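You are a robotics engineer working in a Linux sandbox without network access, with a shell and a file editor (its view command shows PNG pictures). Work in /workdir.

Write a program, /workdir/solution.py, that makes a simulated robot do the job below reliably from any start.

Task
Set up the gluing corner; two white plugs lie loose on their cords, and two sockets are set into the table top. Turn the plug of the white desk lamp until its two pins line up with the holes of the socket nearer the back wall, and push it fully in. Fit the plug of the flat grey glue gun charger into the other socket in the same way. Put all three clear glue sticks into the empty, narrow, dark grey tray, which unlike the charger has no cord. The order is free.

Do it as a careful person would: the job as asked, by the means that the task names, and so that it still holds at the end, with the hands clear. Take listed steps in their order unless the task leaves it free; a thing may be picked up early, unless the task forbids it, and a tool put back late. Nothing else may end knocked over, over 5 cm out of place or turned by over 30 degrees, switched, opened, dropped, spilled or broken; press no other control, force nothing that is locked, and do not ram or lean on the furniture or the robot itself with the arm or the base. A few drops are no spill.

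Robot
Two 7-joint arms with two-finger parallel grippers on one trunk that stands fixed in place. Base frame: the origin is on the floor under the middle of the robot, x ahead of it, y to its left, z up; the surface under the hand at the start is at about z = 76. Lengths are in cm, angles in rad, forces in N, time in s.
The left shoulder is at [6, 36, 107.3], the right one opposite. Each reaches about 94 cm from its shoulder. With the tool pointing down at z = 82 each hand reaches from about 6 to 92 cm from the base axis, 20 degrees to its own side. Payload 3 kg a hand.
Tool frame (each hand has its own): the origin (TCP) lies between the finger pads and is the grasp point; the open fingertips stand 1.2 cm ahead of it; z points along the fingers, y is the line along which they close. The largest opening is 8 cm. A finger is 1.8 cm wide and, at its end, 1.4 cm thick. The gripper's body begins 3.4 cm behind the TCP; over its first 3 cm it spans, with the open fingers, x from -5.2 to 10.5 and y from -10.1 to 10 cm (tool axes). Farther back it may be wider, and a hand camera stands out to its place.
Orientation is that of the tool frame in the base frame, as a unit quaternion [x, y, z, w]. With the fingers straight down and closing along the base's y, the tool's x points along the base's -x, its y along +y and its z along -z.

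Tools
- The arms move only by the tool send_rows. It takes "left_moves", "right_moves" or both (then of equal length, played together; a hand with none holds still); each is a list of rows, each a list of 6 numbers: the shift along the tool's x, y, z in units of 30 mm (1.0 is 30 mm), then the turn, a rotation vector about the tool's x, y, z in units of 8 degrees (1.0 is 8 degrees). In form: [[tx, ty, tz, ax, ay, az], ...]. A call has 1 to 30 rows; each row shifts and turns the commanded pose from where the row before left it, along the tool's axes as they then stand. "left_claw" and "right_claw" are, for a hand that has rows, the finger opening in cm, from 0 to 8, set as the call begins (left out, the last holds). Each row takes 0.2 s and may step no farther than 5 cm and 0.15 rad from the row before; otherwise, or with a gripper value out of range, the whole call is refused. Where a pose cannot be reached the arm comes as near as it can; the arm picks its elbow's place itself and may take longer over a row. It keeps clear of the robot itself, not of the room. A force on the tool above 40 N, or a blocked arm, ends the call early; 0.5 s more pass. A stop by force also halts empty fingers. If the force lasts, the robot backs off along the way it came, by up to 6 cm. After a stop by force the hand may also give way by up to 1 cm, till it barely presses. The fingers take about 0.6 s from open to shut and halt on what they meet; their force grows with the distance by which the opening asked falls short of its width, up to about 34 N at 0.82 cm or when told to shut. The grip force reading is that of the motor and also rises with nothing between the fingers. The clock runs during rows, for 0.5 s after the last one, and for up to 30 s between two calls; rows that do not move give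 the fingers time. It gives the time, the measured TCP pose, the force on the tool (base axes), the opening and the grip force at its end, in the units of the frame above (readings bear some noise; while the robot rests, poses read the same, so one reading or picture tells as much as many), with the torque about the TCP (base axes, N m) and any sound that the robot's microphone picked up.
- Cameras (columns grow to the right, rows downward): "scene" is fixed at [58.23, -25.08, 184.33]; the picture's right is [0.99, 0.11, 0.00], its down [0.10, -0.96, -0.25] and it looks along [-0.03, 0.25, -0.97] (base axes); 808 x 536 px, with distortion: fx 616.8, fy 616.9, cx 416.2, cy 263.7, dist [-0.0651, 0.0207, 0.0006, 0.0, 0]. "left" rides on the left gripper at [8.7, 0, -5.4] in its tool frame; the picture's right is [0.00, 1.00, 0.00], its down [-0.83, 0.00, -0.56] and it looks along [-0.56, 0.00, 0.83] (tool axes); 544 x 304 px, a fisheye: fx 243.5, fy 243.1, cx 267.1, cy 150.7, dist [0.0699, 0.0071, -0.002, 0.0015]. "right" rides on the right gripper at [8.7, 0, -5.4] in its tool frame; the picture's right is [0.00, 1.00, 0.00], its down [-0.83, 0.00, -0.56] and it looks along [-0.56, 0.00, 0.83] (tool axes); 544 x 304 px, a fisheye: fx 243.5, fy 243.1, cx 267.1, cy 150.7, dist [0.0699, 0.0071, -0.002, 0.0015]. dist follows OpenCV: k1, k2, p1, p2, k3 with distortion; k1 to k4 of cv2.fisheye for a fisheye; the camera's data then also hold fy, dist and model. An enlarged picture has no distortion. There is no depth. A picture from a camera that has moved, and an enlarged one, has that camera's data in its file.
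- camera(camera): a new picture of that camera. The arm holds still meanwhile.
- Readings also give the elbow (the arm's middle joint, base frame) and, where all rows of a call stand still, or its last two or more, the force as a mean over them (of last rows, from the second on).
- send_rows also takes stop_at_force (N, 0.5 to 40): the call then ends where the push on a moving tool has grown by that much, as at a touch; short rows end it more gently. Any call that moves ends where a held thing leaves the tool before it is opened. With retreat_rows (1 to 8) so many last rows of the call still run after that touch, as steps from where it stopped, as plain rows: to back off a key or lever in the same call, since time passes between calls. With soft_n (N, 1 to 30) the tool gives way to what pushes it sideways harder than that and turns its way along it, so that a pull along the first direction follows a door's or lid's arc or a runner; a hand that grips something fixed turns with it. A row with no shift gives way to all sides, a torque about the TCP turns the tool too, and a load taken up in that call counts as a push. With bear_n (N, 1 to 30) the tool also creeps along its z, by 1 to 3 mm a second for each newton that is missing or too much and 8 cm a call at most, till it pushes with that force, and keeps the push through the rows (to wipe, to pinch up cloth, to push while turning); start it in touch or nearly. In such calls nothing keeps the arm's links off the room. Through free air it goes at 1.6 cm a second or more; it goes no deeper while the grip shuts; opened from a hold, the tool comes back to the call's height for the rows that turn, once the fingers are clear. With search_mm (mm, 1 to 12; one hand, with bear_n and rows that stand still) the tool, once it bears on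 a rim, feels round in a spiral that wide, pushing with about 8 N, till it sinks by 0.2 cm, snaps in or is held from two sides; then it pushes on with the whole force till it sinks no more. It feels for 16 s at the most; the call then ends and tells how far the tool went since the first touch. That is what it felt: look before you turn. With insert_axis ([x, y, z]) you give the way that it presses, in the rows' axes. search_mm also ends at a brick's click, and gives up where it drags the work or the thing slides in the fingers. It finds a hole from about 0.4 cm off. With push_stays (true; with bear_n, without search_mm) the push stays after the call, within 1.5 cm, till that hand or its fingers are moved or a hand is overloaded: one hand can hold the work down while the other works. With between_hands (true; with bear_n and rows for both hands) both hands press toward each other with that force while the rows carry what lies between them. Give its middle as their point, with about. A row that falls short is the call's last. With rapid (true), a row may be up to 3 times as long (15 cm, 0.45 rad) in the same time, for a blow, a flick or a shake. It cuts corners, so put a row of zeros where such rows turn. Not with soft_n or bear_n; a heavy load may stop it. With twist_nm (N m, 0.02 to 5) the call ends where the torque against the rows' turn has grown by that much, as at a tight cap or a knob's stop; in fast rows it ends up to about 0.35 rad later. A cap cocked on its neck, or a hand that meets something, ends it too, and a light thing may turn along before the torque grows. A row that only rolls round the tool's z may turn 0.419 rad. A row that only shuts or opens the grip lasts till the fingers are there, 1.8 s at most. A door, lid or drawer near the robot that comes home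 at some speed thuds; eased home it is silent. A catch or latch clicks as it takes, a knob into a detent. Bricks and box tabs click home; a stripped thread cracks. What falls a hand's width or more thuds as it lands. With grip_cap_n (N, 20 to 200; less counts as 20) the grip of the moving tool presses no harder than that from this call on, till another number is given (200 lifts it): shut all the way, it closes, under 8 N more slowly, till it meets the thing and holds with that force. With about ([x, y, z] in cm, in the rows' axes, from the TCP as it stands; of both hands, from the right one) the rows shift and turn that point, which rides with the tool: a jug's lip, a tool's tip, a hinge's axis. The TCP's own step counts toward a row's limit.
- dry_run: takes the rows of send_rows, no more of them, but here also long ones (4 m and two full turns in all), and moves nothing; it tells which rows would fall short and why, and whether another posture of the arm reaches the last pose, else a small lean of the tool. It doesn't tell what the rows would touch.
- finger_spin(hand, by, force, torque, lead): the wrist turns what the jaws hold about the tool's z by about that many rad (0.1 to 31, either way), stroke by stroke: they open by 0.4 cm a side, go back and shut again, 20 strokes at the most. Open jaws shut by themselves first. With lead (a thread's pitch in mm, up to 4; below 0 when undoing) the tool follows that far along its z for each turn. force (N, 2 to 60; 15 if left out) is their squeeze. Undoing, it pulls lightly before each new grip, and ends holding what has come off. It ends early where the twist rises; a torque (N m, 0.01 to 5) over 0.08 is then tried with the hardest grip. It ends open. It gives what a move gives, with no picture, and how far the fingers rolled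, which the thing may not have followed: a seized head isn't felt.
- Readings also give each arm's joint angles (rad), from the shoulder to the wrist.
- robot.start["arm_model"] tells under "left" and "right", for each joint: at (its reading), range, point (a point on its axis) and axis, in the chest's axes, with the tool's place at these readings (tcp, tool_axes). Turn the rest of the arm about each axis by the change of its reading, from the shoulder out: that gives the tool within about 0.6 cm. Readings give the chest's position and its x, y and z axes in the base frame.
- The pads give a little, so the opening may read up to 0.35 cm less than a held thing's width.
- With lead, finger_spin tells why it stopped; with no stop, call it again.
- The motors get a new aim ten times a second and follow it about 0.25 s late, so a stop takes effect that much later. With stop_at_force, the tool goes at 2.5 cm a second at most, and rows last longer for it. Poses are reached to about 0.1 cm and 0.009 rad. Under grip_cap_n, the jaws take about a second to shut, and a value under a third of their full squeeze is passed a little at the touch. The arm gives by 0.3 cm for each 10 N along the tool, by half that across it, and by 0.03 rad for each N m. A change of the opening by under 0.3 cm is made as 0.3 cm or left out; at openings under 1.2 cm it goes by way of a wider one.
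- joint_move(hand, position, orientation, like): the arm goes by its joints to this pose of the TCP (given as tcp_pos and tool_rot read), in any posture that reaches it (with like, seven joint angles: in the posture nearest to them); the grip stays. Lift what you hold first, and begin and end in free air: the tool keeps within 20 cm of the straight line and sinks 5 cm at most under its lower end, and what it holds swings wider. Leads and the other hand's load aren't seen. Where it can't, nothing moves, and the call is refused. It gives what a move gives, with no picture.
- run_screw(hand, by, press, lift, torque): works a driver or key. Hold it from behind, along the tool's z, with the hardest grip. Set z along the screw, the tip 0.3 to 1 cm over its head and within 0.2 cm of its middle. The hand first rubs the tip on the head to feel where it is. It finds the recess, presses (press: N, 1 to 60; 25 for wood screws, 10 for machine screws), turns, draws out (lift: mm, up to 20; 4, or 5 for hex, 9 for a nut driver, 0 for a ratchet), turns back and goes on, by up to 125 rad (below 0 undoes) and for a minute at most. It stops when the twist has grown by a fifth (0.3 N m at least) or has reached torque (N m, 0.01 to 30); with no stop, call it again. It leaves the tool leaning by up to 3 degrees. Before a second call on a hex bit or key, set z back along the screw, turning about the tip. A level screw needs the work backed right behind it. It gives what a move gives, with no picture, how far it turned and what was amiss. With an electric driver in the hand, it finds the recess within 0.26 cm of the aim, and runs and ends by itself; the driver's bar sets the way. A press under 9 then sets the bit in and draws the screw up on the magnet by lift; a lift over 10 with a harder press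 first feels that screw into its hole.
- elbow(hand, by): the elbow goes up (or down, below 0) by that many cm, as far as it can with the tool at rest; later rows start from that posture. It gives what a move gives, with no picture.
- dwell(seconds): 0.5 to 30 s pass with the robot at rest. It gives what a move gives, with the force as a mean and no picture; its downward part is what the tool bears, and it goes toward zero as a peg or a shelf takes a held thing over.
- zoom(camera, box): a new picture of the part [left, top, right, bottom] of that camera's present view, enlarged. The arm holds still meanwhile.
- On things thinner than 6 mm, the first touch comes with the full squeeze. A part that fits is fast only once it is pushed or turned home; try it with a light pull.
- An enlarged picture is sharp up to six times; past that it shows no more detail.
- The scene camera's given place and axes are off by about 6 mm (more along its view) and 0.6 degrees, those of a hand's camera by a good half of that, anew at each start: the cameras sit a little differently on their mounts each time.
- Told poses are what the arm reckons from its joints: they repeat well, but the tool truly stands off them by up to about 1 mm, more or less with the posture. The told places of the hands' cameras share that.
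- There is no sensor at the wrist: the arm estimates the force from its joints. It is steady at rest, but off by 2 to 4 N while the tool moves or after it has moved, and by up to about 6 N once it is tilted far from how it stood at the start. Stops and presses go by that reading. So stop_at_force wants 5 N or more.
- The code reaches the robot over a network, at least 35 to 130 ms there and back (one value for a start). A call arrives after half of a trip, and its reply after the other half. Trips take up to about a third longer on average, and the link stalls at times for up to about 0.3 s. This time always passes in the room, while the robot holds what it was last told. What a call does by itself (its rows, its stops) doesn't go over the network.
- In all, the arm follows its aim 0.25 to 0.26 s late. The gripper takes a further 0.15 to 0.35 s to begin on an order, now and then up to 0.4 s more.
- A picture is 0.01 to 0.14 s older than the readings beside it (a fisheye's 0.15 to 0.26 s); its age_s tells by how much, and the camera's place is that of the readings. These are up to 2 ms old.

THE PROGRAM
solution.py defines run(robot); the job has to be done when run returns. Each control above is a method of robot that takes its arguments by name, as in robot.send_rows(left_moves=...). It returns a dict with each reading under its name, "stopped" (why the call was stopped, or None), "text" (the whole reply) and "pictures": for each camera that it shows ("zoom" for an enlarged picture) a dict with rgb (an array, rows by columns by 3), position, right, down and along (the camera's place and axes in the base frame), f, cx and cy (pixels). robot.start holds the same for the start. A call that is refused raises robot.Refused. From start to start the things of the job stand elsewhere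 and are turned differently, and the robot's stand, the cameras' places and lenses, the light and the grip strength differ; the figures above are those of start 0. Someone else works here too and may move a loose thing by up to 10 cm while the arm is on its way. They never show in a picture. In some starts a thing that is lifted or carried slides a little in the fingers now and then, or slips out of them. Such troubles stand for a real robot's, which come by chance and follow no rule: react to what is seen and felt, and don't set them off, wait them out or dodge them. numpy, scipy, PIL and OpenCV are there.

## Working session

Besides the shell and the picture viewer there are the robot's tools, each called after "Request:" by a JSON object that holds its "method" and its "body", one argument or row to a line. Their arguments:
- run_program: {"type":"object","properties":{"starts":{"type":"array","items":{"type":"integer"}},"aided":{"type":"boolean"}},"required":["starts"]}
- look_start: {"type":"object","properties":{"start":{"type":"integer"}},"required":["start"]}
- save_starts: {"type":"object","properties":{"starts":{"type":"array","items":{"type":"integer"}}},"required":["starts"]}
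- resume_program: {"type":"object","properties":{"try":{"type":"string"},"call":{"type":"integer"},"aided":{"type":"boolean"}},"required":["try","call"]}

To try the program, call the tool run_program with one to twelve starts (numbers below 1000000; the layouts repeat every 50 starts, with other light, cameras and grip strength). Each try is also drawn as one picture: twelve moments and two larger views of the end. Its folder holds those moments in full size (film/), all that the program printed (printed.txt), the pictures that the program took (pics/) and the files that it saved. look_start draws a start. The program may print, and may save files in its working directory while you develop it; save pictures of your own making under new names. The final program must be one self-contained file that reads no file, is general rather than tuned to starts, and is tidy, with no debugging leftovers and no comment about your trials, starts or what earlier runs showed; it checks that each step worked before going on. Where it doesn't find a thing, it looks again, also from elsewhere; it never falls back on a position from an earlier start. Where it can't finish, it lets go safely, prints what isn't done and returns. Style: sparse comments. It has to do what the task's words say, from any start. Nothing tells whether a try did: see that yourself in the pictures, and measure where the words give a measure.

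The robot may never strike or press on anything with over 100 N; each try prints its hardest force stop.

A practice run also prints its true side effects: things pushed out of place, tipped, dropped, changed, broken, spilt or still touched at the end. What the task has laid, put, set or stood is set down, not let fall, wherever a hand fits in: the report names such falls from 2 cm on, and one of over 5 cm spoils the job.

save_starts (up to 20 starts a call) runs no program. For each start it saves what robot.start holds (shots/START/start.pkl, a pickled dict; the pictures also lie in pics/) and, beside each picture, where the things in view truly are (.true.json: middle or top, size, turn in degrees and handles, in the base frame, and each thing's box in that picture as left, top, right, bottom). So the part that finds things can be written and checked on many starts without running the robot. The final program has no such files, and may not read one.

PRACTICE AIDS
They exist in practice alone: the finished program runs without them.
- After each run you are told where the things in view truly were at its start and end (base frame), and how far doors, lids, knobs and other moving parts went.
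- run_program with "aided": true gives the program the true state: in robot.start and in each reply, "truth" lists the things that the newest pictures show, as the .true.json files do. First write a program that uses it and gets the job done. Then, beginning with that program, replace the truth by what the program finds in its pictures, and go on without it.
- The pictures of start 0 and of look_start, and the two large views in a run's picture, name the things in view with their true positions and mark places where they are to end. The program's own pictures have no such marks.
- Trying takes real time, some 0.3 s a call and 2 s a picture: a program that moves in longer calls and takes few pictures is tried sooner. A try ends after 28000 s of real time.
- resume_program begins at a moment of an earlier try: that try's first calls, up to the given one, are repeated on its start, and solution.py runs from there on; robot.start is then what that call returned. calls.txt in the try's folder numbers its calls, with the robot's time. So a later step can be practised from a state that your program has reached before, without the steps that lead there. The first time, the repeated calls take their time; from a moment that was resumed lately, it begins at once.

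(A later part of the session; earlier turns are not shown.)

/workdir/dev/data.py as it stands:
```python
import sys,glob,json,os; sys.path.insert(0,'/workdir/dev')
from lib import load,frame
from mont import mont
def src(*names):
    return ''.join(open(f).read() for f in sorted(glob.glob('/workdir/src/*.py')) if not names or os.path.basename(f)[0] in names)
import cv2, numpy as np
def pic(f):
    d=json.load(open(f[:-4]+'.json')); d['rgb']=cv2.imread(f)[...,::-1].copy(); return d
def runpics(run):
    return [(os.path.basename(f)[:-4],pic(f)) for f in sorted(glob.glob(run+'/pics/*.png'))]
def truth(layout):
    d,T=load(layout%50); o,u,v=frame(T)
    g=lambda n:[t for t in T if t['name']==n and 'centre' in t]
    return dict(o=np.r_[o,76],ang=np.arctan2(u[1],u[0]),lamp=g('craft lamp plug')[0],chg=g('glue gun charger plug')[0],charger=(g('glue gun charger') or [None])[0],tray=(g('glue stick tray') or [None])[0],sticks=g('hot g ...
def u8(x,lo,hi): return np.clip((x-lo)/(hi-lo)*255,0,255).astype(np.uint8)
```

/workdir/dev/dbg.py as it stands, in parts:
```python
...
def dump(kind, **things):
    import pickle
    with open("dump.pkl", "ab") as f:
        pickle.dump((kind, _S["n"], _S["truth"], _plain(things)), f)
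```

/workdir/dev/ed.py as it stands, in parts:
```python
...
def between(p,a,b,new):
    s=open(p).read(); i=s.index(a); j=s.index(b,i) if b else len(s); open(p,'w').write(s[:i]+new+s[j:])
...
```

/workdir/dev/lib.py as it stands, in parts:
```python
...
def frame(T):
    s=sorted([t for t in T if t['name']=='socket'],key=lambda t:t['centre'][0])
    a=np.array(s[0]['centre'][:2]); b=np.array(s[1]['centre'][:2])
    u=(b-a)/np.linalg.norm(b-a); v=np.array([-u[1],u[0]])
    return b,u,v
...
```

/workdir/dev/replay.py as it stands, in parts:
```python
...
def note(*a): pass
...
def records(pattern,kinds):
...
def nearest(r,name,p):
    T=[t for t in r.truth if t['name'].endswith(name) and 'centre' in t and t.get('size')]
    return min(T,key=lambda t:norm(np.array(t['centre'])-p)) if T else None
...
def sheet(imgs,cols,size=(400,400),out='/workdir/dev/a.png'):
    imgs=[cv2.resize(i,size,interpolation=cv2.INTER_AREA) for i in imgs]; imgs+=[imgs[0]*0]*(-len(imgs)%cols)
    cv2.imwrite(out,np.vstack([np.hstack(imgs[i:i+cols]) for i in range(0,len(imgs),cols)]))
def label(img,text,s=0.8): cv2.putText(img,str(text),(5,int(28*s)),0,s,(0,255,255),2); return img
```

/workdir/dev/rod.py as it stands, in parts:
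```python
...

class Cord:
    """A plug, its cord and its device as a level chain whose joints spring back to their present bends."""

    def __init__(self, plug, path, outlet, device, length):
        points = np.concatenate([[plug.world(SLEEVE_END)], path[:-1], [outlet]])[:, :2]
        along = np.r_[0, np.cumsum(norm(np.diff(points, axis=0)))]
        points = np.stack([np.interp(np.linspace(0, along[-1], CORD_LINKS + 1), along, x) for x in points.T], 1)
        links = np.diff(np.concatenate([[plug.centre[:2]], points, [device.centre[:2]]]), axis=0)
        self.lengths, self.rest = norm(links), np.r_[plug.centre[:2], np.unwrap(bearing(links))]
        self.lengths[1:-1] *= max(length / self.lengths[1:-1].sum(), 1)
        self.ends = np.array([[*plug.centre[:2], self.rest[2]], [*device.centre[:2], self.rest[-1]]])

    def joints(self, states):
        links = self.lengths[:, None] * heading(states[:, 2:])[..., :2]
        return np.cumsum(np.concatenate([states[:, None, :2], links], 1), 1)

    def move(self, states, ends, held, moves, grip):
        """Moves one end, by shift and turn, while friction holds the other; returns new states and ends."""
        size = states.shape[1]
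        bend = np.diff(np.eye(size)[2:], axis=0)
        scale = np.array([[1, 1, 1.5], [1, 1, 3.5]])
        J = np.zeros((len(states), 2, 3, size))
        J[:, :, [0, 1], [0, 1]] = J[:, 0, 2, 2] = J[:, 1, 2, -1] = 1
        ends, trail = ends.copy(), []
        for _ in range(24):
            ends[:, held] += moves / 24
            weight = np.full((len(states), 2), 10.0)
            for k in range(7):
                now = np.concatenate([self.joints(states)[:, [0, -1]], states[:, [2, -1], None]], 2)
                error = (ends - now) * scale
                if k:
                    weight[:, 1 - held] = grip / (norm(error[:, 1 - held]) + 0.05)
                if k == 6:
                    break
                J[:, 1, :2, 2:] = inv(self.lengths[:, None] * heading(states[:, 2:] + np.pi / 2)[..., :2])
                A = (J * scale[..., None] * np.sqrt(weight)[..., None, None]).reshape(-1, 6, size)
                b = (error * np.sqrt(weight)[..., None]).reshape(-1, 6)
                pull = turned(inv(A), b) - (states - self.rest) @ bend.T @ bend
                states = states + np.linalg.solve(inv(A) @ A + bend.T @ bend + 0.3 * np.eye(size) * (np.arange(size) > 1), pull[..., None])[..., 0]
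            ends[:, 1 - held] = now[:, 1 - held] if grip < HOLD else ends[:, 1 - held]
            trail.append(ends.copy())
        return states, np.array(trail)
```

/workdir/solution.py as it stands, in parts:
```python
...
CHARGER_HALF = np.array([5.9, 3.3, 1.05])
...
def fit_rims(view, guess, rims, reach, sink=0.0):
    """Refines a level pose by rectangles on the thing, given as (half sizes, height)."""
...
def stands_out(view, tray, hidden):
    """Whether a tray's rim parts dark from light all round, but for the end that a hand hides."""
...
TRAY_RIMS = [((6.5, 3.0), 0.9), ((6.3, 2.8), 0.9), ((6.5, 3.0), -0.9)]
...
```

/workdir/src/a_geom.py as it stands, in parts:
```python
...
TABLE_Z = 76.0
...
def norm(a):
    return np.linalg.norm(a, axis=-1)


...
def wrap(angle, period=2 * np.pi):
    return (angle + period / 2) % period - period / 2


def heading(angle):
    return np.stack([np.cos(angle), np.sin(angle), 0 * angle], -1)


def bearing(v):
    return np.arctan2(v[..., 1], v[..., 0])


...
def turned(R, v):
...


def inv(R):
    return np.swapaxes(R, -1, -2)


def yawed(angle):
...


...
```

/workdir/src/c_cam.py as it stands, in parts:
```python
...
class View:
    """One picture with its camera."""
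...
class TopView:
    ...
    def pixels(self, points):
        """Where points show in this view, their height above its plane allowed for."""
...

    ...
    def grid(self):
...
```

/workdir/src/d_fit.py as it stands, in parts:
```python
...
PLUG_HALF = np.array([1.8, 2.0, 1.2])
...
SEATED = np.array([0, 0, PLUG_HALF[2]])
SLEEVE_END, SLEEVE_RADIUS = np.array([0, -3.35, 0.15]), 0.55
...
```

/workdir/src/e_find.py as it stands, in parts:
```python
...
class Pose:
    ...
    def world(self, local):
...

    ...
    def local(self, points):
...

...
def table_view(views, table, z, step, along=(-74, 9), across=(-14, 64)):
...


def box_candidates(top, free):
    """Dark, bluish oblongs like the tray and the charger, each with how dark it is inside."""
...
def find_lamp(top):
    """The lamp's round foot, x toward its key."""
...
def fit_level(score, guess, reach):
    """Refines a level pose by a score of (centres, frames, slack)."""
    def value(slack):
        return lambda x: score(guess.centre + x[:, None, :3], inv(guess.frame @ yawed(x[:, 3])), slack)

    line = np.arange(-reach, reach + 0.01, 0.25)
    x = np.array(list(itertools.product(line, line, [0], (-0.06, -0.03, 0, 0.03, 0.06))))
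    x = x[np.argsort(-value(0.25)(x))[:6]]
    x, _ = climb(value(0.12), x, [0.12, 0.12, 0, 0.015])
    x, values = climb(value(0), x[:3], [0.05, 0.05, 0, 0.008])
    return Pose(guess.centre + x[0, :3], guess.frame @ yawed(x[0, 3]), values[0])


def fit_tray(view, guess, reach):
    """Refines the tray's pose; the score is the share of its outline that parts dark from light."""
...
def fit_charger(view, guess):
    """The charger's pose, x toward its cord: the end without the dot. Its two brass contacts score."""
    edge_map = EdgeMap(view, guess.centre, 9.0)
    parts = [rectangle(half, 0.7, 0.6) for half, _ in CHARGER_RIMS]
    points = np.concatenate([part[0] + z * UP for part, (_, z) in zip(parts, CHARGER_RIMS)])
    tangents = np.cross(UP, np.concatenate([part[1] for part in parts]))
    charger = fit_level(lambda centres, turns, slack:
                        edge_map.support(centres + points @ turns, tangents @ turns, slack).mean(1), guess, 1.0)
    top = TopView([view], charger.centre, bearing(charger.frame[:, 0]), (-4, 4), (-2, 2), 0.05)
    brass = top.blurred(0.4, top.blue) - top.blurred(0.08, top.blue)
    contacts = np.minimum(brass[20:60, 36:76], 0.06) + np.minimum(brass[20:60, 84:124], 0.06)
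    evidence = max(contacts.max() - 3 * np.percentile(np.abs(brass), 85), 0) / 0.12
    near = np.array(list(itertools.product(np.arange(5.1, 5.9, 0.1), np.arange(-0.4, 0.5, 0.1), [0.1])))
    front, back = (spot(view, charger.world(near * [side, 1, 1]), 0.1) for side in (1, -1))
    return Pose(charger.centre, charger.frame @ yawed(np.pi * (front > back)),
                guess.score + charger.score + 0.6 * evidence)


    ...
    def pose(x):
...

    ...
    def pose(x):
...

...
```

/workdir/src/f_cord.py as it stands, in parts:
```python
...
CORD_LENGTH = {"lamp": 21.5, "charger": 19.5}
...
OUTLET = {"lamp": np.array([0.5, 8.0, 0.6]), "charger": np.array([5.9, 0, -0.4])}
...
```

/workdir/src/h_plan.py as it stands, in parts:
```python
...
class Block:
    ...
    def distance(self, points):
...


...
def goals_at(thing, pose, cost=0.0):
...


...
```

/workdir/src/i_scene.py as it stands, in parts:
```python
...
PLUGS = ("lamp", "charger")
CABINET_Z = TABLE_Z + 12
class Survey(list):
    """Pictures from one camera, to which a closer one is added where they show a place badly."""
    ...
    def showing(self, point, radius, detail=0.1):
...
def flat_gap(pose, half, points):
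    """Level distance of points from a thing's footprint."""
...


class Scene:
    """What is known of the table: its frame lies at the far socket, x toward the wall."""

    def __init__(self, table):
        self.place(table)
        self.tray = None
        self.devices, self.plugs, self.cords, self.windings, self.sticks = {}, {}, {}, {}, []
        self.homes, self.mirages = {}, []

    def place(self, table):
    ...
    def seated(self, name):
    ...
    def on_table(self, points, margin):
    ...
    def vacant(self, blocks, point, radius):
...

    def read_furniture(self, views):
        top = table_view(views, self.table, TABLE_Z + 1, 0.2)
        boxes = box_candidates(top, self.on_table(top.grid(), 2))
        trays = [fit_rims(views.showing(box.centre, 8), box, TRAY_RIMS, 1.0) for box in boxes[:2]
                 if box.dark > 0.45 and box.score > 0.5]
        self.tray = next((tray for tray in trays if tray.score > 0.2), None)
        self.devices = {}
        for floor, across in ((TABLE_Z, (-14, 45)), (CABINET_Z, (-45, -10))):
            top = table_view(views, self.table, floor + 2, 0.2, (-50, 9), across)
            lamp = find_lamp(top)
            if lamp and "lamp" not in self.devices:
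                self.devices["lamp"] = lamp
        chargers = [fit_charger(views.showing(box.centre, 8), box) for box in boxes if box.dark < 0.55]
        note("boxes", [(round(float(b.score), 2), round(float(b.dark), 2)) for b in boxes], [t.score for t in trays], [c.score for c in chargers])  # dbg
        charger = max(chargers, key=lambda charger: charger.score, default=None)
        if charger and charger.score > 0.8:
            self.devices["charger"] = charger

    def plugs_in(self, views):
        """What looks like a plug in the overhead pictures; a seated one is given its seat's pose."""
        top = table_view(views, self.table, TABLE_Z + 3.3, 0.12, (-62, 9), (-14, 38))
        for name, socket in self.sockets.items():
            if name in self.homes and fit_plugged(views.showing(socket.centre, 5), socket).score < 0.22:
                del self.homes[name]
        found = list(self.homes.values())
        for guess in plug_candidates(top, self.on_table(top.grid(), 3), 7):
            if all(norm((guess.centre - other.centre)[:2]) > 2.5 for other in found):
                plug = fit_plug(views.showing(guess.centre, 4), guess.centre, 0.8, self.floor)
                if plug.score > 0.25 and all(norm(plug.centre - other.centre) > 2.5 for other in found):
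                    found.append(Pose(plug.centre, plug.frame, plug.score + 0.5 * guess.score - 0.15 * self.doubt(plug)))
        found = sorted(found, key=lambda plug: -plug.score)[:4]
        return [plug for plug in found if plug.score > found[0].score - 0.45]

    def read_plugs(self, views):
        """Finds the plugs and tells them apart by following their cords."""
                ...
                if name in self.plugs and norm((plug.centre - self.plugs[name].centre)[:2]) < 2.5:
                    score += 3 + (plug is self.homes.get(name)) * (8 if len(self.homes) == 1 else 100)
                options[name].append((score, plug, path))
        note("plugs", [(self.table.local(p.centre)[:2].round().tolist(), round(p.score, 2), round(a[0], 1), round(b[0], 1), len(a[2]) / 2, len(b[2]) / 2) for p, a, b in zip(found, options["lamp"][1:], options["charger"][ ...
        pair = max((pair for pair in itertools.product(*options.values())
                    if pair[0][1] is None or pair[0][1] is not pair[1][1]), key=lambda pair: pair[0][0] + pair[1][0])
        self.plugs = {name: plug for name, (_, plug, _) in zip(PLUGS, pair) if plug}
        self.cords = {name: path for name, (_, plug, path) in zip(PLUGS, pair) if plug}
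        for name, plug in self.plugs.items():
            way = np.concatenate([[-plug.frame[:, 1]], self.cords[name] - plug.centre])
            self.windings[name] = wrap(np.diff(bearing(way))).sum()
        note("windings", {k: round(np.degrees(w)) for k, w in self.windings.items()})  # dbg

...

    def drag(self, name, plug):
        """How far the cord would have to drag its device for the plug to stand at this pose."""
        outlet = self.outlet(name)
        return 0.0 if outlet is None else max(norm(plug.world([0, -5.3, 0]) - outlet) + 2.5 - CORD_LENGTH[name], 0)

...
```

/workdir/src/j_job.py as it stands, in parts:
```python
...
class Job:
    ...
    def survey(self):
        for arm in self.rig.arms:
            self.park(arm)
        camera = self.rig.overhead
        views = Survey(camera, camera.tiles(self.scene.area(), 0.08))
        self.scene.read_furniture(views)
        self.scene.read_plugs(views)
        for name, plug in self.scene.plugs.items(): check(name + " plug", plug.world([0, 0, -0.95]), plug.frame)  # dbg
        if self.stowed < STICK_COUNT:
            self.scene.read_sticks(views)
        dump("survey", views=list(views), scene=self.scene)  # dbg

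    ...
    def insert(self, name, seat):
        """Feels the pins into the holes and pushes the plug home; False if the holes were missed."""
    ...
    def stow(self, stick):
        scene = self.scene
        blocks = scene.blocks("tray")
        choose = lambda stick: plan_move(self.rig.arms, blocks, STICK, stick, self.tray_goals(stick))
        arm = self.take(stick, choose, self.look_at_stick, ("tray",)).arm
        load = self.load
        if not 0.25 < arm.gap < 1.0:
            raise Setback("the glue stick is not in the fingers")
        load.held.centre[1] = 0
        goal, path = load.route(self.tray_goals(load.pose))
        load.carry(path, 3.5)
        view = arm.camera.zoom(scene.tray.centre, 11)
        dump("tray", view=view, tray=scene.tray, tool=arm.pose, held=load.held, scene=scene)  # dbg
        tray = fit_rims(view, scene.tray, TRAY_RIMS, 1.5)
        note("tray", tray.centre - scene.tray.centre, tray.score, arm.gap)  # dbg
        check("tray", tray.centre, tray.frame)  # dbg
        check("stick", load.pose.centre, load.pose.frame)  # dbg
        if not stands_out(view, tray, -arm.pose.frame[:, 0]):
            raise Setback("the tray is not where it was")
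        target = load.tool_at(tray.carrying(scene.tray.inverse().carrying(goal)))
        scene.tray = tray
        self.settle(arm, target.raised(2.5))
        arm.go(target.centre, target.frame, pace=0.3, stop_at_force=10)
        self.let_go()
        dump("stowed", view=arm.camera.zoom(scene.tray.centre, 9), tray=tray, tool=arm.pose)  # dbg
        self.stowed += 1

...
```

View /workdir/dev/b.png

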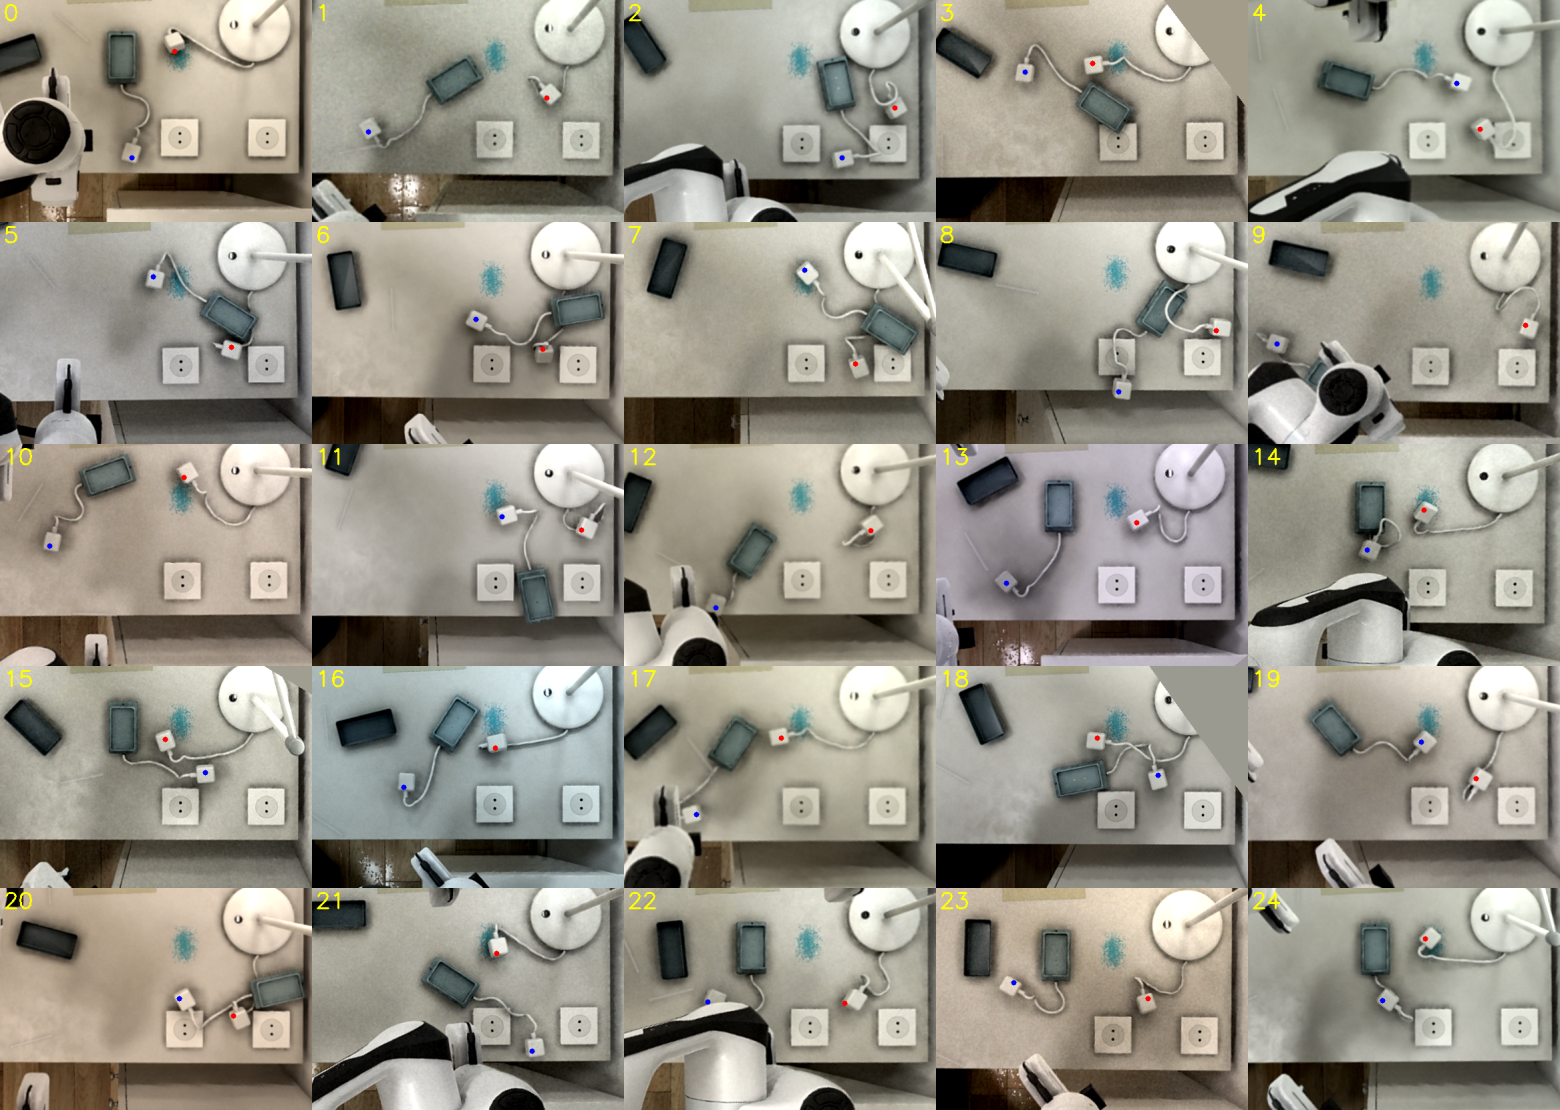

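View /workdir/dev/a.png

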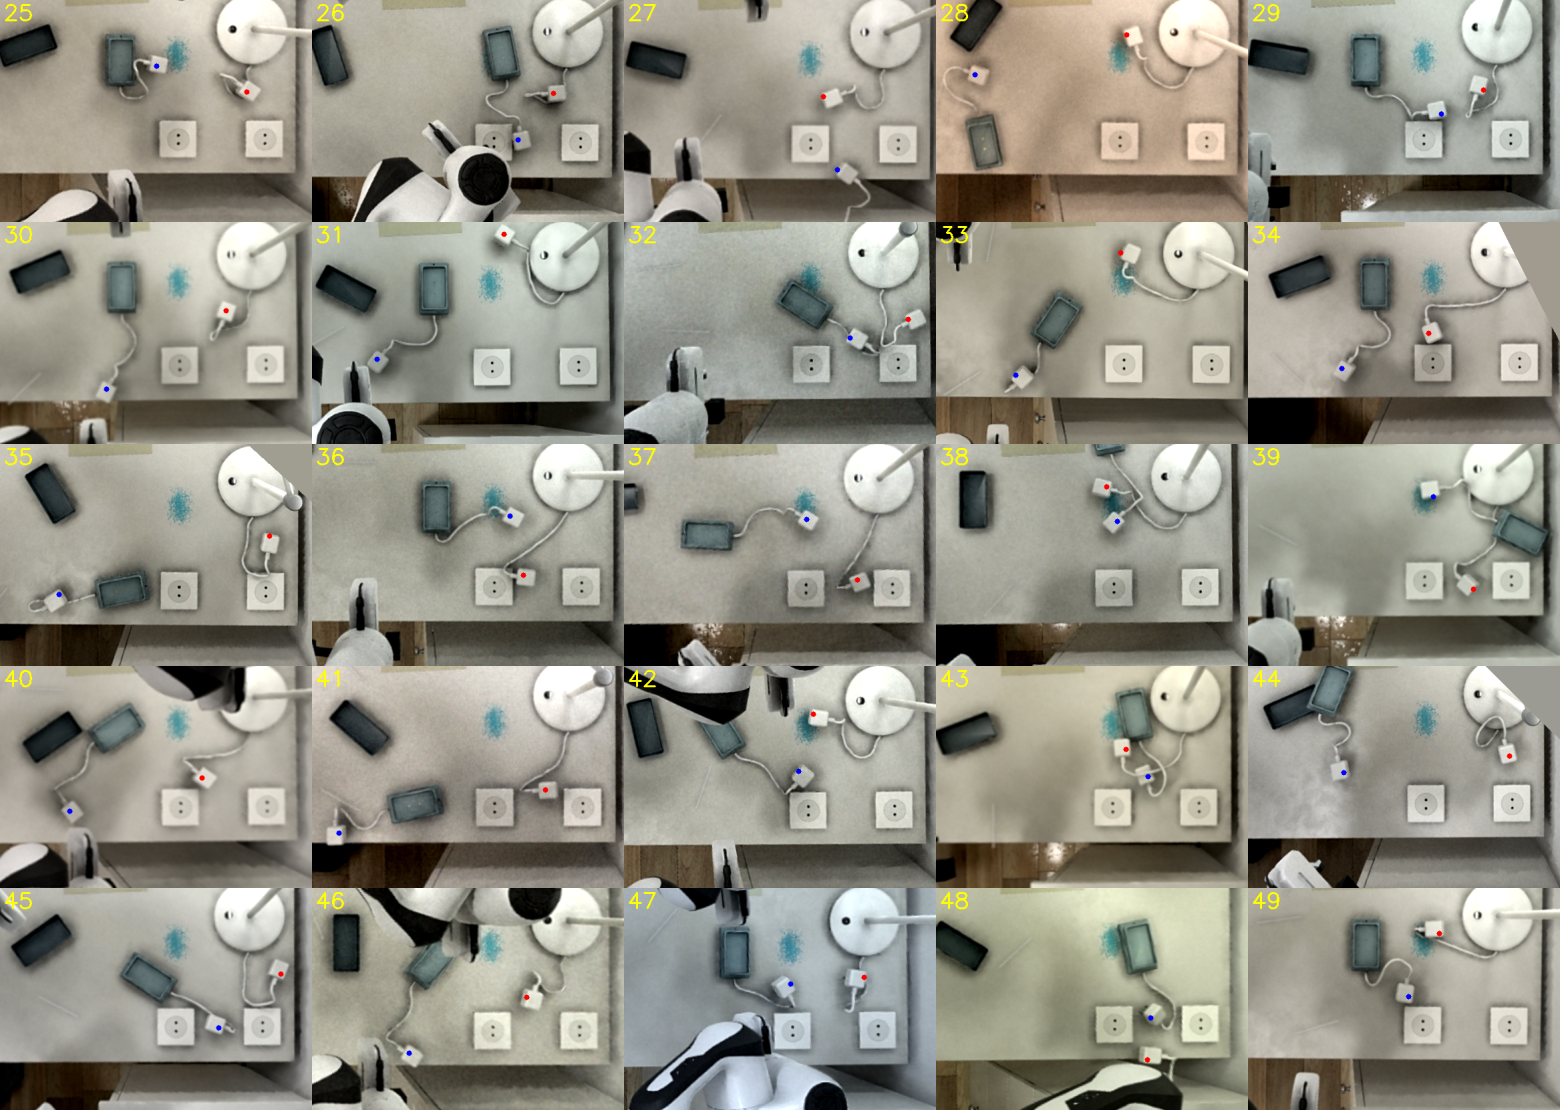

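```bash
cd /workdir && cat dev/t_tray4.py; sed -n '/^class TopView/,$p' src/c_cam.py; sed -n '/def shows/,/^$/p;/def pixel(/,/^$/p' src/c_cam.py
```

```text
from replay import *
E_=[]
for r in records('01[56]_*',['tray']):
    tray=fit_tray(r.view,r.tray,1.5); t=nearest(r,'tray',tray.centre)
    off=[fit_tray(r.view,Pose(r.tray.world(d),r.tray.frame),1.5).score for d in ([3.5,0,0],[-3.5,0,0],[0,3,0],[0,-3,0],[6,0,0])]
    if t and 'centre' in t: E_.append([*((tray.centre-t['centre'])@tray.frame)[:2],wrap(np.degrees(bearing(tray.frame[:,0]))-t['yaw'],180),tray.score,*off])
E_=np.array(E_); print(len(E_)); print(E_.mean(0)); print(E_.min(0)); print(E_.max(0))
for r in records('016_*',['survey']):
    if r.n>130: continue
    V=Survey(None,r.views); S=r.scene; top=table_view(V,S.table,77,0.2); B=box_candidates(top,S.on_table(top.grid(),2)); T=truth(r.start)['tray']
    print(r.start,r.n,' '.join('(%.2f d%.2f t%.2f c%.2f%s)'%(b.score,b.dark,fit_tray(V.showing(b.centre,8),b,1.0).score,fit_charger(V.showing(b.centre,8),b).score,'T' if T and norm((b.centre-T['centre'])[:2])<2 else '') for b in B[:3]))
class TopView:
    """Pictures redrawn as seen from straight above, on the level plane through origin."""

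    def __init__(self, views, origin, angle, x_range, y_range, step):
        self.origin, self.step, self.angle = np.asarray(origin, float), step, angle
        self.axes = yawed(angle).T[:2]
        self.corner = np.array([x_range[0], y_range[0]])
        self.eye = views[0].position
        xs, ys = np.arange(*x_range, step), np.arange(*y_range, step)
        points = self.origin + xs[None, :, None] * self.axes[0] + ys[:, None, None] * self.axes[1]
        total = np.zeros(points.shape, np.float32)
        weight = np.zeros(points.shape[:2], np.float32)
        for view in views:
            px = view.project(points).astype(np.float32)
            inset = np.minimum(px, view.size - 1 - px).min(-1)
            if inset.max() <= 1:
                continue
            pixel = view.pixel(points[inset > 1].mean(0))
            rgb = view.rgb.astype(np.float32)
            if step > 1.3 * pixel:
                rgb = cv2.GaussianBlur(rgb, (0, 0), 0.45 * step / pixel)
            part = cv2.remap(rgb, px[..., 0], px[..., 1], cv2.INTER_LINEAR)
            share = (np.clip((inset - 1) / 25, 0, 1) / pixel ** 4).astype(np.float32)
            total += part * share[..., None]
            weight += share
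        self.seen = weight > 0
        self.rgb = total / np.maximum(weight, 1e-9)[..., None]
        self.rgb[~self.seen] = np.median(self.rgb[self.seen], axis=0) if self.seen.any() else 1
        self.grey = np.log(self.rgb.mean(2) + 6)
        self.blue = np.log((self.rgb[..., 1:].mean(2) + 6) / (self.rgb[..., 0] + 6))

    def world(self, px):
        return self.origin + (np.asarray(px, float) * self.step + self.corner) @ self.axes

    def pixels(self, points):
        """Where points show in this view, their height above its plane allowed for."""
        ray = np.asarray(points, float) - self.eye
        on_plane = self.eye + ray * ((self.origin[2] - self.eye[2]) / ray[..., 2])[..., None]
        return ((on_plane - self.origin) @ self.axes.T - self.corner) / self.step

    def blurred(self, cm, image=None):
        return cv2.GaussianBlur(self.grey if image is None else image, (0, 0), cm / self.step)

    def grid(self):
        rows, columns = np.indices(self.grey.shape)
        return self.world(np.stack([columns, rows], -1))



    def shows(self, points, border=2):
        px = self.project(points)
        return ((px > border) & (px < self.size - 1 - border)).all(-1)

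    def pixel(self, point):
        """Width of a pixel, in cm, at that point."""
        return abs(dot(np.asarray(point) - self.position, self.axes[2])) / self.focal[0]
```

```bash
cd /workdir/dev && cat > t_box.py <<'E'
from replay import *
rows=[]
for r in records('01[3-6]_*',['survey']):
    V=Survey(None,r.views); S=r.scene; top=table_view(V,S.table,77,0.2); B=box_candidates(top,S.on_table(top.grid(),2)); T=truth(r.start)['tray']
    for b in B[:3]:
        t=[x for x in r.truth if x['name'] in('glue stick tray','glue gun charger') and 'centre' in x and norm((b.centre-x['centre'])[:2])<2]
        k='T' if T and norm((b.centre-T['centre'])[:2])<2 else 'C' if 'charger' in S.devices and norm((b.centre-S.devices['charger'].centre)[:2])<2 else '-'
        v=V.showing(b.centre,8); rows.append((k,b.score,b.dark,fit_tray(v,b,1.0).score,fit_charger(v,b).score-b.score,r.start))
pickle.dump(rows,open('box.pkl','wb'))
for k in 'TC-':
    X=np.array([x[1:5] for x in rows if x[0]==k]); print(k,len(X)); print(np.percentile(X,[0,5,50,95,100],axis=0))
E
time python3 t_box.py
```

```text
T 99
[[0.46 0.5  0.62 0.25]
 [0.51 0.64 0.65 0.27]
 [0.79 0.82 0.77 0.31]
 [0.82 0.98 0.84 0.39]
 [0.82 1.   0.86 0.4 ]]
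C 88
[[0.54 0.33 0.41 0.64]
 [0.59 0.36 0.44 0.84]
 [0.71 0.52 0.53 0.95]
 [0.73 0.72 0.65 1.06]
 [0.73 0.73 0.68 1.08]]
- 110
[[0.3  0.33 0.38 0.21]
 [0.34 0.36 0.42 0.23]
 [0.41 0.76 0.5  0.27]
 [0.46 0.87 0.64 0.54]
 [0.62 0.94 0.68 0.58]]
real	4m18.999s
user	4m10.969s
sys	0m8.477s
```

```bash
cd /workdir && cat > /tmp/e1.py <<'E'
import sys; sys.path.insert(0,'dev'); from ed import *
sub(E,'''    line = np.arange(-reach, reach + 0.01, 0.25)
    x = np.array(list(itertools.product(line, line, [0], (-0.06, -0.03, 0, 0.03, 0.06))))''','''    along, across = (np.arange(-far, far + 0.01, 0.25) for far in reach)
    x = np.array(list(itertools.product(along, across, [0], (-0.06, -0.03, 0, 0.03, 0.06))))''')
sub(E,'slack).mean(1), guess, 1.0)','slack).mean(1), guess, (1, 1))')
sub(E,'''    return Pose(charger.centre, charger.frame @ yawed(np.pi * (front > back)),
                guess.score + charger.score + 0.6 * evidence)''','''    return Pose(charger.centre, charger.frame @ yawed(np.pi * (front > back)), charger.score + 0.6 * evidence)''')
between(I,'    def read_furniture','    def plugs_in','''    def read_boxes(self, views):
        """Finds the tray and the charger; one that is hidden now keeps its last place."""
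        top = table_view(views, self.table, TABLE_Z + 1, 0.2)
        trays, chargers = [], []
        for box in box_candidates(top, self.on_table(top.grid(), 2))[:3]:
            view = views.showing(box.centre, 8)
            trays.append(fit_tray(view, box, (1, 1)))
            chargers.append(fit_charger(view, box))
            trays[-1].score += box.score + 0.5 * box.dark - 1.5 * max(chargers[-1].score - 0.4, 0)
            chargers[-1].score += box.score
        note("boxes", [t.score for t in trays], [c.score for c in chargers])  # dbg
        self.tray = best_of(trays, 1.3) or self.tray
        charger = best_of([box for box in chargers if not self.tray or norm(box.centre - self.tray.centre) > 6], 0.95)
        if charger:
            self.devices["charger"] = charger

    def read_lamp(self, views):
        for floor, across in ((TABLE_Z, (-14, 45)), (CABINET_Z, (-45, -10))):
            lamp = find_lamp(table_view(views, self.table, floor + 2, 0.2, (-50, 9), across))
            if lamp:
                self.devices["lamp"] = lamp
                break

''')
sub(I,'''class Scene:''','''def best_of(things, least):
    return max((thing for thing in things if thing.score > least), key=lambda thing: thing.score, default=None)


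class Scene:''')
sub(J,'''        self.scene.read_furniture(views)
''','''        self.scene.read_lamp(views)
        self.scene.read_boxes(views)
''')
sub(J,'fit_rims(view, scene.tray, TRAY_RIMS, 1.5)','fit_tray(view, scene.tray, (4, 2))')
sub(J,'''        if not stands_out(view, tray, -arm.pose.frame[:, 0]):
''','''        if tray.score < 0.5 or norm(tray.centre - scene.tray.centre) > 1.5:
            scene.tray = None
''')
E
python3 /tmp/e1.py; cd dev; cat > t_tray4.py <<'E'
from replay import *
E_=[]
for r in records('01[56]_*',['tray']):
    tray=fit_tray(r.view,r.tray,(4,2)); t=nearest(r,'tray',tray.centre)
    off=[]
    for d in ([2.5,0,0],[-2.5,0,0],[0,3,0],[0,-3,0],[7,0,0],[-7,0,0],[4,4,0],[0,8,0]):
        g=Pose(r.tray.world(d),r.tray.frame); f=fit_tray(r.view,g,(4,2)); off.append(f.score*(norm(f.centre-g.centre)<1.5))
    if t and 'centre' in t: E_.append([*((tray.centre-t['centre'])@tray.frame)[:2],wrap(np.degrees(bearing(tray.frame[:,0]))-t['yaw'],180),tray.score,norm(tray.centre-r.tray.centre),*off])
E_=np.array(E_); print(len(E_)); print(E_.mean(0)); print(E_.min(0)); print(E_.max(0))
E
time python3 t_tray4.py
```

```text
50
[-0.01  0.03 -0.05  0.77  0.45  0.    0.    0.05  0.01  0.01  0.    0.02  0.  ]
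[-0.26 -0.36 -5.07  0.64  0.03  0.    0.    0.    0.    0.    0.    0.    0.  ]
[0.18 0.31 2.21 0.91 1.1  0.   0.   0.49 0.37 0.27 0.   0.4  0.  ]
real	0m20.389s
user	0m18.112s
sys	0m3.121s
```

```bash
cd /workdir && cat > /tmp/e2.py <<'E'
import sys; sys.path.insert(0,'dev'); from ed import *
s=open(F).read().rstrip('\n')+'''


class Cord:
    """A plug, its cord and its device as a level chain whose joints spring back to their present bends.

    A state is the plug's place and the bearings of the links."""

    LINKS, HELD, FRICTION = 11, 30.0, {"plug": 0.01, "lamp": 0.3, "charger": 0.03}

    def __init__(self, name, plug, path, device):
        points = np.concatenate([[plug.world(SLEEVE_END)], path[:-1], [device.world(OUTLET[name])]])[:, :2]
        along = np.r_[0, np.cumsum(norm(np.diff(points, axis=0)))]
        points = np.stack([np.interp(np.linspace(0, along[-1], self.LINKS + 1), along, x) for x in points.T], 1)
        links = np.diff(np.concatenate([[plug.centre[:2]], points, [device.centre[:2]]]), axis=0)
        self.lengths, self.rest = norm(links), np.r_[plug.centre[:2], np.unwrap(bearing(links))][None]
        self.friction = self.FRICTION[name]
        ends = self.ends(self.rest)
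        for growth in [max((CORD_LENGTH[name] - 1.5) / along[-1], 1) ** 0.125] * 8:
            self.lengths[1:-1] *= growth
            self.rest = self.settle(self.rest, ends, [self.HELD] * 2)

    def joints(self, states):
        first = np.insert(states[..., None, :2], 2, TABLE_Z + 0.5, -1)
        return np.cumsum(np.concatenate([first, self.lengths[:, None] * heading(states[..., 2:])], -2), -2)

    def ends(self, states):
        return np.concatenate([self.joints(states)[:, [0, -1], :2], states[:, [2, -1], None]], 2)

    def strain(self, states):
        return norm(np.diff((states - self.rest)[:, 2:])) ** 2

    def settle(self, states, ends, frictions):
        """Lets the chain spring back as far as friction at its ends allows."""
        size, scale = states.shape[1], np.array([[1, 1, 1.5], [1, 1, 3.5]])
        bend = np.diff(np.eye(size)[2:], axis=0)
        spring, damping = bend.T @ bend, np.diag(0.3 * (np.arange(size) > 1))
        J = np.zeros((len(states), 2, 3, size))
        J[:, :, [0, 1], [0, 1]] = J[:, 0, 2, 2] = J[:, 1, 2, -1] = 1
        for _ in range(6):
            error = (ends - self.ends(states)) * scale
            weight = np.sqrt(np.minimum(frictions / (norm(error) + 0.05), 10))[..., None]
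            J[:, 1, :2, 2:] = inv(self.lengths[:, None] * heading(states[:, 2:] + np.pi / 2)[..., :2])
            A = (J * (scale * weight)[..., None]).reshape(-1, 6, size)
            pull = turned(inv(A), (error * weight).reshape(-1, 6)) - (states - self.rest) @ spring
            states = states + np.linalg.solve(inv(A) @ A + spring + damping, pull[..., None])[..., 0]
        return states

    def carry(self, *legs):
        """The states that the chain goes through while the plug is shifted and turned, leg by leg."""
        trail = [np.repeat(self.rest, len(legs[0]), 0)]
        plug = self.ends(trail[0])[:, 0]
        for move in np.repeat(legs, 20, 0) / 20:
            plug = plug + move
            ends = np.stack([plug, self.ends(trail[-1])[:, 1]], 1)
            trail.append(self.settle(trail[-1], ends, [self.HELD, self.friction]))
        return np.array(trail)

    def release(self, states):
        for _ in range(10):
            states = self.settle(states, self.ends(states), [self.FRICTION["plug"], self.friction])
        return states


'''
open(F,'w').write(s)

sub(I,"self.devices, self.plugs, self.cords, self.windings, self.sticks = {}, {}, {}, {}, []","self.devices, self.plugs, self.cords, self.sticks = {}, {}, {}, []")
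between(I,"        for name, plug in self.plugs.items():\n            way =","    def drag(",'''
    def cord(self, name):
        """The model of a plug's cord; where its device is unknown, the cord is taken to run straight."""
        plug = self.plugs[name]
        device = self.devices.get(name) or Pose(plug.world([0, -CORD_LENGTH[name] - 8, 0]), plug.frame @ yawed(np.pi / 2))
        return Cord(name, plug, self.cords[name], device)

    def upset(self, name, cord, trail):
        """The cost of where a cord drags or pushes its device on these ways."""
        joints = cord.joints(trail)
        device = joints[:, :, -1]
        moved = norm(device - device[0]).max(0)
        if name not in self.devices or name == "lamp":
            return (name in self.devices) * 3 * np.maximum(moved - 0.5, 0)
        discs = device[:, :, None] + (joints[:, :, -2] - device)[:, :, None] * np.array([[-0.45], [0], [0.45]])
        sink = lambda gaps, room: np.maximum(room - gaps.min(-1), 0)
        cost = 0.12 * moved
        for block in self.blocks(name, name + " plug"):
            depth = sink(block.distance(discs), CHARGER_HALF[1])
            cost += depth.max(0) - depth[0]
        inset = self.table.local(device)[..., 1] + 8
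        cost += 1.2 * np.maximum(min(inset[0, 0], 11) - inset.min(0), 0) + 20 * (inset.min(0) < 4)
        wanted = [(self.sockets[name].centre, 2.5)]
        if not self.seated("lamp") and "lamp" in self.plugs:
            wanted += [(self.sockets["lamp"].centre, 2.5), (self.plugs["lamp"].centre, 1.0)]
            wanted += [(point, 0.15) for point in self.cords["lamp"][::6]]
        return cost + sum(weight * sink(norm((discs[-1] - place)[..., :2]), 8) for place, weight in wanted)

    def endings(self, name, shoulder):
        """The ways to seat a plug, straight or by a detour, rated by where its cord and its device come to lie."""
        plug, socket, cord = self.plugs[name], self.sockets[name], self.cord(name)
        seats = [Pose(socket.world(SEATED), socket.frame @ yawed(quarter), 1.0) for quarter in (np.pi / 2, -np.pi / 2)]
        ways = [way for seat in seats for way in goals_at(plug, seat)]
        blocks = self.blocks(name + " plug", "charger")
        vias = [socket.world(far * heading(k * np.pi / 6)) for far in (7, 13, 19, 25) for k in range(12)]
        vias = np.array([(plug.centre + socket.centre) / 2]
                        + [via for via in vias if self.vacant(blocks, via, 3.5) and norm((via - shoulder)[:2]) < 80])
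        turns = np.repeat([way.turn / 2 for way in ways], len(vias))
        legs = [np.c_[np.tile(shift[:, :2], (len(ways), 1)), turns] for shift in (vias - plug.centre, socket.centre - vias)]
        trail = cord.carry(*legs)
        line = cord.joints(trail[-1])[:, 2:-1]
        costs = self.upset(name, cord, trail) + 2 * cord.strain(trail[-1]) + 0.2 * turns ** 2
        for other, weight in ((other, 14 if other == name else 3) for other in PLUGS if not self.seated(other)):
            costs += weight * np.clip(1 - flat_gap(self.sockets[other], PLUG_HALF[::-1][1:], line).min(1) / 2, 0, 1) ** 2
        detours = norm(legs[0][:, :2]) + norm(legs[1][:, :2]) - norm((socket.centre - plug.centre)[:2])
        costs = (costs + 0.1 * detours + 2 * (detours > 0.01)).reshape(len(ways), -1)
        self.debug = cord, trail.reshape(len(trail), len(ways), len(vias), -1), costs  # dbg
        return [Ending(Pose(way.centre, way.frame), row[k] - costs.min(), way.turn, vias[k] if k else None)
                for way, row in zip(ways, costs) for k in {0, row.argmin()}]

''')
sub(I,'''def best_of''','''Ending = collections.namedtuple("Ending", "seat cost turn via")


def best_of''')
E
python3 /tmp/e2.py; cd dev; cat > t_end.py <<'E'
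from replay import *
class FR:
    def __init__(s,d): s.start=d
def setup(i):
    T=truth(i); J=Job(FR(T['start'])); table=Pose(T['o']+[0,0,.9],yawed(T['ang'])); S=J.scene=Scene(table)
    V=Survey(None,[View(T['start']['pictures']['scene'])])
    P=[Pose(np.r_[T[k]['centre'][:2],79.05],yawed(np.radians(T[k]['yaw'])),0.9) for k in ('lamp','chg')]
    S.plugs=dict(zip(PLUGS,P)); S.plugs_in=lambda v:P
    S.read_lamp(V)
    if 'lamp' not in S.devices and i!=48: S.devices['lamp']=Pose(table.world([-3,25,-.9]),table.frame@yawed(np.pi))
    if T['charger']:
        c=Pose(T['charger']['centre'],yawed(np.radians(T['charger']['yaw']))); S.devices['charger']=c
    if T['tray']: S.tray=Pose(T['tray']['centre'],yawed(np.radians(T['tray']['yaw'])))
    S.read_plugs(V)
    for n,p in zip(PLUGS,P):
        if S.plugs.get(n) is not p: S.plugs[n]=p; S.cords[n]=np.zeros((0,3))
    return J,S,V
def one(i):
    J,S,V=setup(i); top=table_view(V,S.table,77.5,0.15,(-60,10),(-18,32))
    im=np.clip((top.rgb/np.median(top.rgb)-0.3)*220,0,255).astype(np.uint8)[...,::-1].copy()
    P=lambda pts:np.rint(top.pixels(pts)).astype(np.int32); out=[]
    for n,col in zip(PLUGS,((0,0,255),(255,0,0))):
        t=time.time(); En=S.endings(n,J.rig.arms[0].chain.shoulder); C,tr,c=S.debug; w,k=np.unravel_index(c.argmin(),c.shape)
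        j=C.joints(tr[:,w,k]); cv2.polylines(im,[P(j[-1])],False,col,2); cv2.polylines(im,[P(j[0])],False,(0,200,255),1)
        if n=='charger':
            cv2.polylines(im,[P(j[:,-1])],False,(0,160,0),2); f=Pose(j[-1,-1],yawed(tr[-1,w,k,-1]))
            cv2.polylines(im,[P(f.world(CHARGER_HALF*[[1,1,0],[1,-1,0],[-1,-1,0],[-1,1,0]]))],True,col,1)
        if k: cv2.polylines(im,[P(j[:,0])],False,(255,0,255),1)
        out.append('%s %.1f: '%(n[0],c.min())+' '.join('%d%s=%.0f'%(np.degrees(e.turn),'v'*(e.via is not None),e.cost) for e in sorted(En,key=lambda e:e.cost)[:4]))
    return label(im[::-1].copy(),i,1.1),'%d '%i+' | '.join(out)+' %.1fs'%(time.time()-t)
if __name__=='__main__':
    from multiprocessing import Pool
    with Pool(2) as p: R=p.map(one,eval(sys.argv[1]))
    print('\n'.join(r[1] for r in R)); cols=int(sys.argv[2]); W=1560//cols; sheet([r[0] for r in R],cols,(W,W*50//70))
E
export OMP_NUM_THREADS=1 OPENBLAS_NUM_THREADS=1; time python3 t_end.py "range(25)" 5
```

```text
0 l 3.0: 70=0 -109=11 250=20 -289=54 | c 1.2: 106=0 -73=3 286v=18 -253v=21 0.1s
1 l 8.4: 46=0 -133=11 226=15 -313=52 | c 1.2: 58=0 238=4 -121v=11 -121=12 0.0s
2 l 14.9: -298v=0 -298=1 61=4 -118=15 | c 2.6: 168=0 -191=0 -11=0 348v=7 0.1s
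3 l 9.2: -188=0 -8=17 171=24 351=61 | c 4.4: 95v=0 275=15 95=16 -84v=28 0.1s
4 l 0.2: 55=0 235=11 -124=23 -304v=26 | c 3.6: -159=0 20=0 200=14 -339v=21 0.1s
5 l 8.0: 193=0 13=7 -166=13 -346v=41 | c 0.9: 103=0 -76=0 -256=4 283=4 0.1s
6 l 15.2: 88=0 268v=11 268=11 -91=15 | c 2.7: -154=0 205=0 25=0 -334=2 0.1s
7 l 0.9: 70=0 -109=8 250v=34 250=35 | c 2.7: -131=0 228=0 48=0 -311=2 0.1s
8 l 5.6: 6=0 -173=2 -353=35 186=37 | c 0.9: -82=0 97=0 -262=3 277=3 0.1s
9 l 7.8: 107=0 -72=2 -252v=29 -252=35 | c 9.5: -342v=0 17v=24 -342=26 -162v=29 0.1s
10 l 3.3: 58=0 238=2 -301=25 -121=31 | c 1.5: 101=0 -78=4 281v=23 -258v=32 0.1s
11 l 12.9: 115=0 -244=3 -64=3 295=36 | c 8.0: 165v=0 165=8 345=10 -194v=33 0.1s
12 l 13.6: -36=0 323=1 143=9 -216=9 | c 4.1: -70=0 289=2 109v=5 109=11 0.1s
13 l 2.1: 150=0 -29=8 330=28 -209=55 | c 0.6: 45=0 225v=4 225=4 -134v=16 0.1s
14 l 2.4: 115=0 295v=8 295=9 -64=15 | c 2.1: 111=0 -248v=8 -68v=12 -68=21 0.1s
15 l 1.6: 69=0 249v=7 249=7 -110=19 | c 0.3: -5=0 -185v=11 174=12 -185=15 0.1s
16 l 15.6: -8=0 171=1 -188=10 351=14 | c 1.1: 94=0 274=5 -85v=19 -85=20 0.1s
17 l 2.7: 168=0 -11=2 348=34 -191=37 | c 7.0: -18=0 -198=7 161=9 341=14 0.1s
18 l 2.7: 5=0 185=1 -354=23 -174=30 | c 1.3: -105=0 74=6 -285v=9 -285=33 0.1s
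19 l 2.9: 119=0 -60=10 299=10 -240=19 | c 0.8: -49=0 -229=5 130=17 310v=39 0.1s
20 l 12.0: 66=0 -113=5 246=9 -293v=21 | c 0.4: 61=0 -118=1 241=3 -298=4 0.1s
21 l 2.1: 80=0 -99=12 260=29 -279=57 | c 0.9: -97=0 82=2 -277v=23 -277=28 0.1s
22 l 2.1: 121=0 -58=9 301=39 -238=39 | c 1.6: 22=0 202=2 -157v=6 -337v=7 0.1s
23 l 1.1: 72v=0 72=0 252v=10 -107v=11 | c 3.1: 209=0 -150=0 29=1 -330v=11 0.1s
24 l 2.9: 131=0 311v=10 311=10 -48=16 | c 2.2: -141=0 218=3 38=4 -321=16 0.1s
real	0m30.298s
user	0m55.712s
sys	0m1.830s
```

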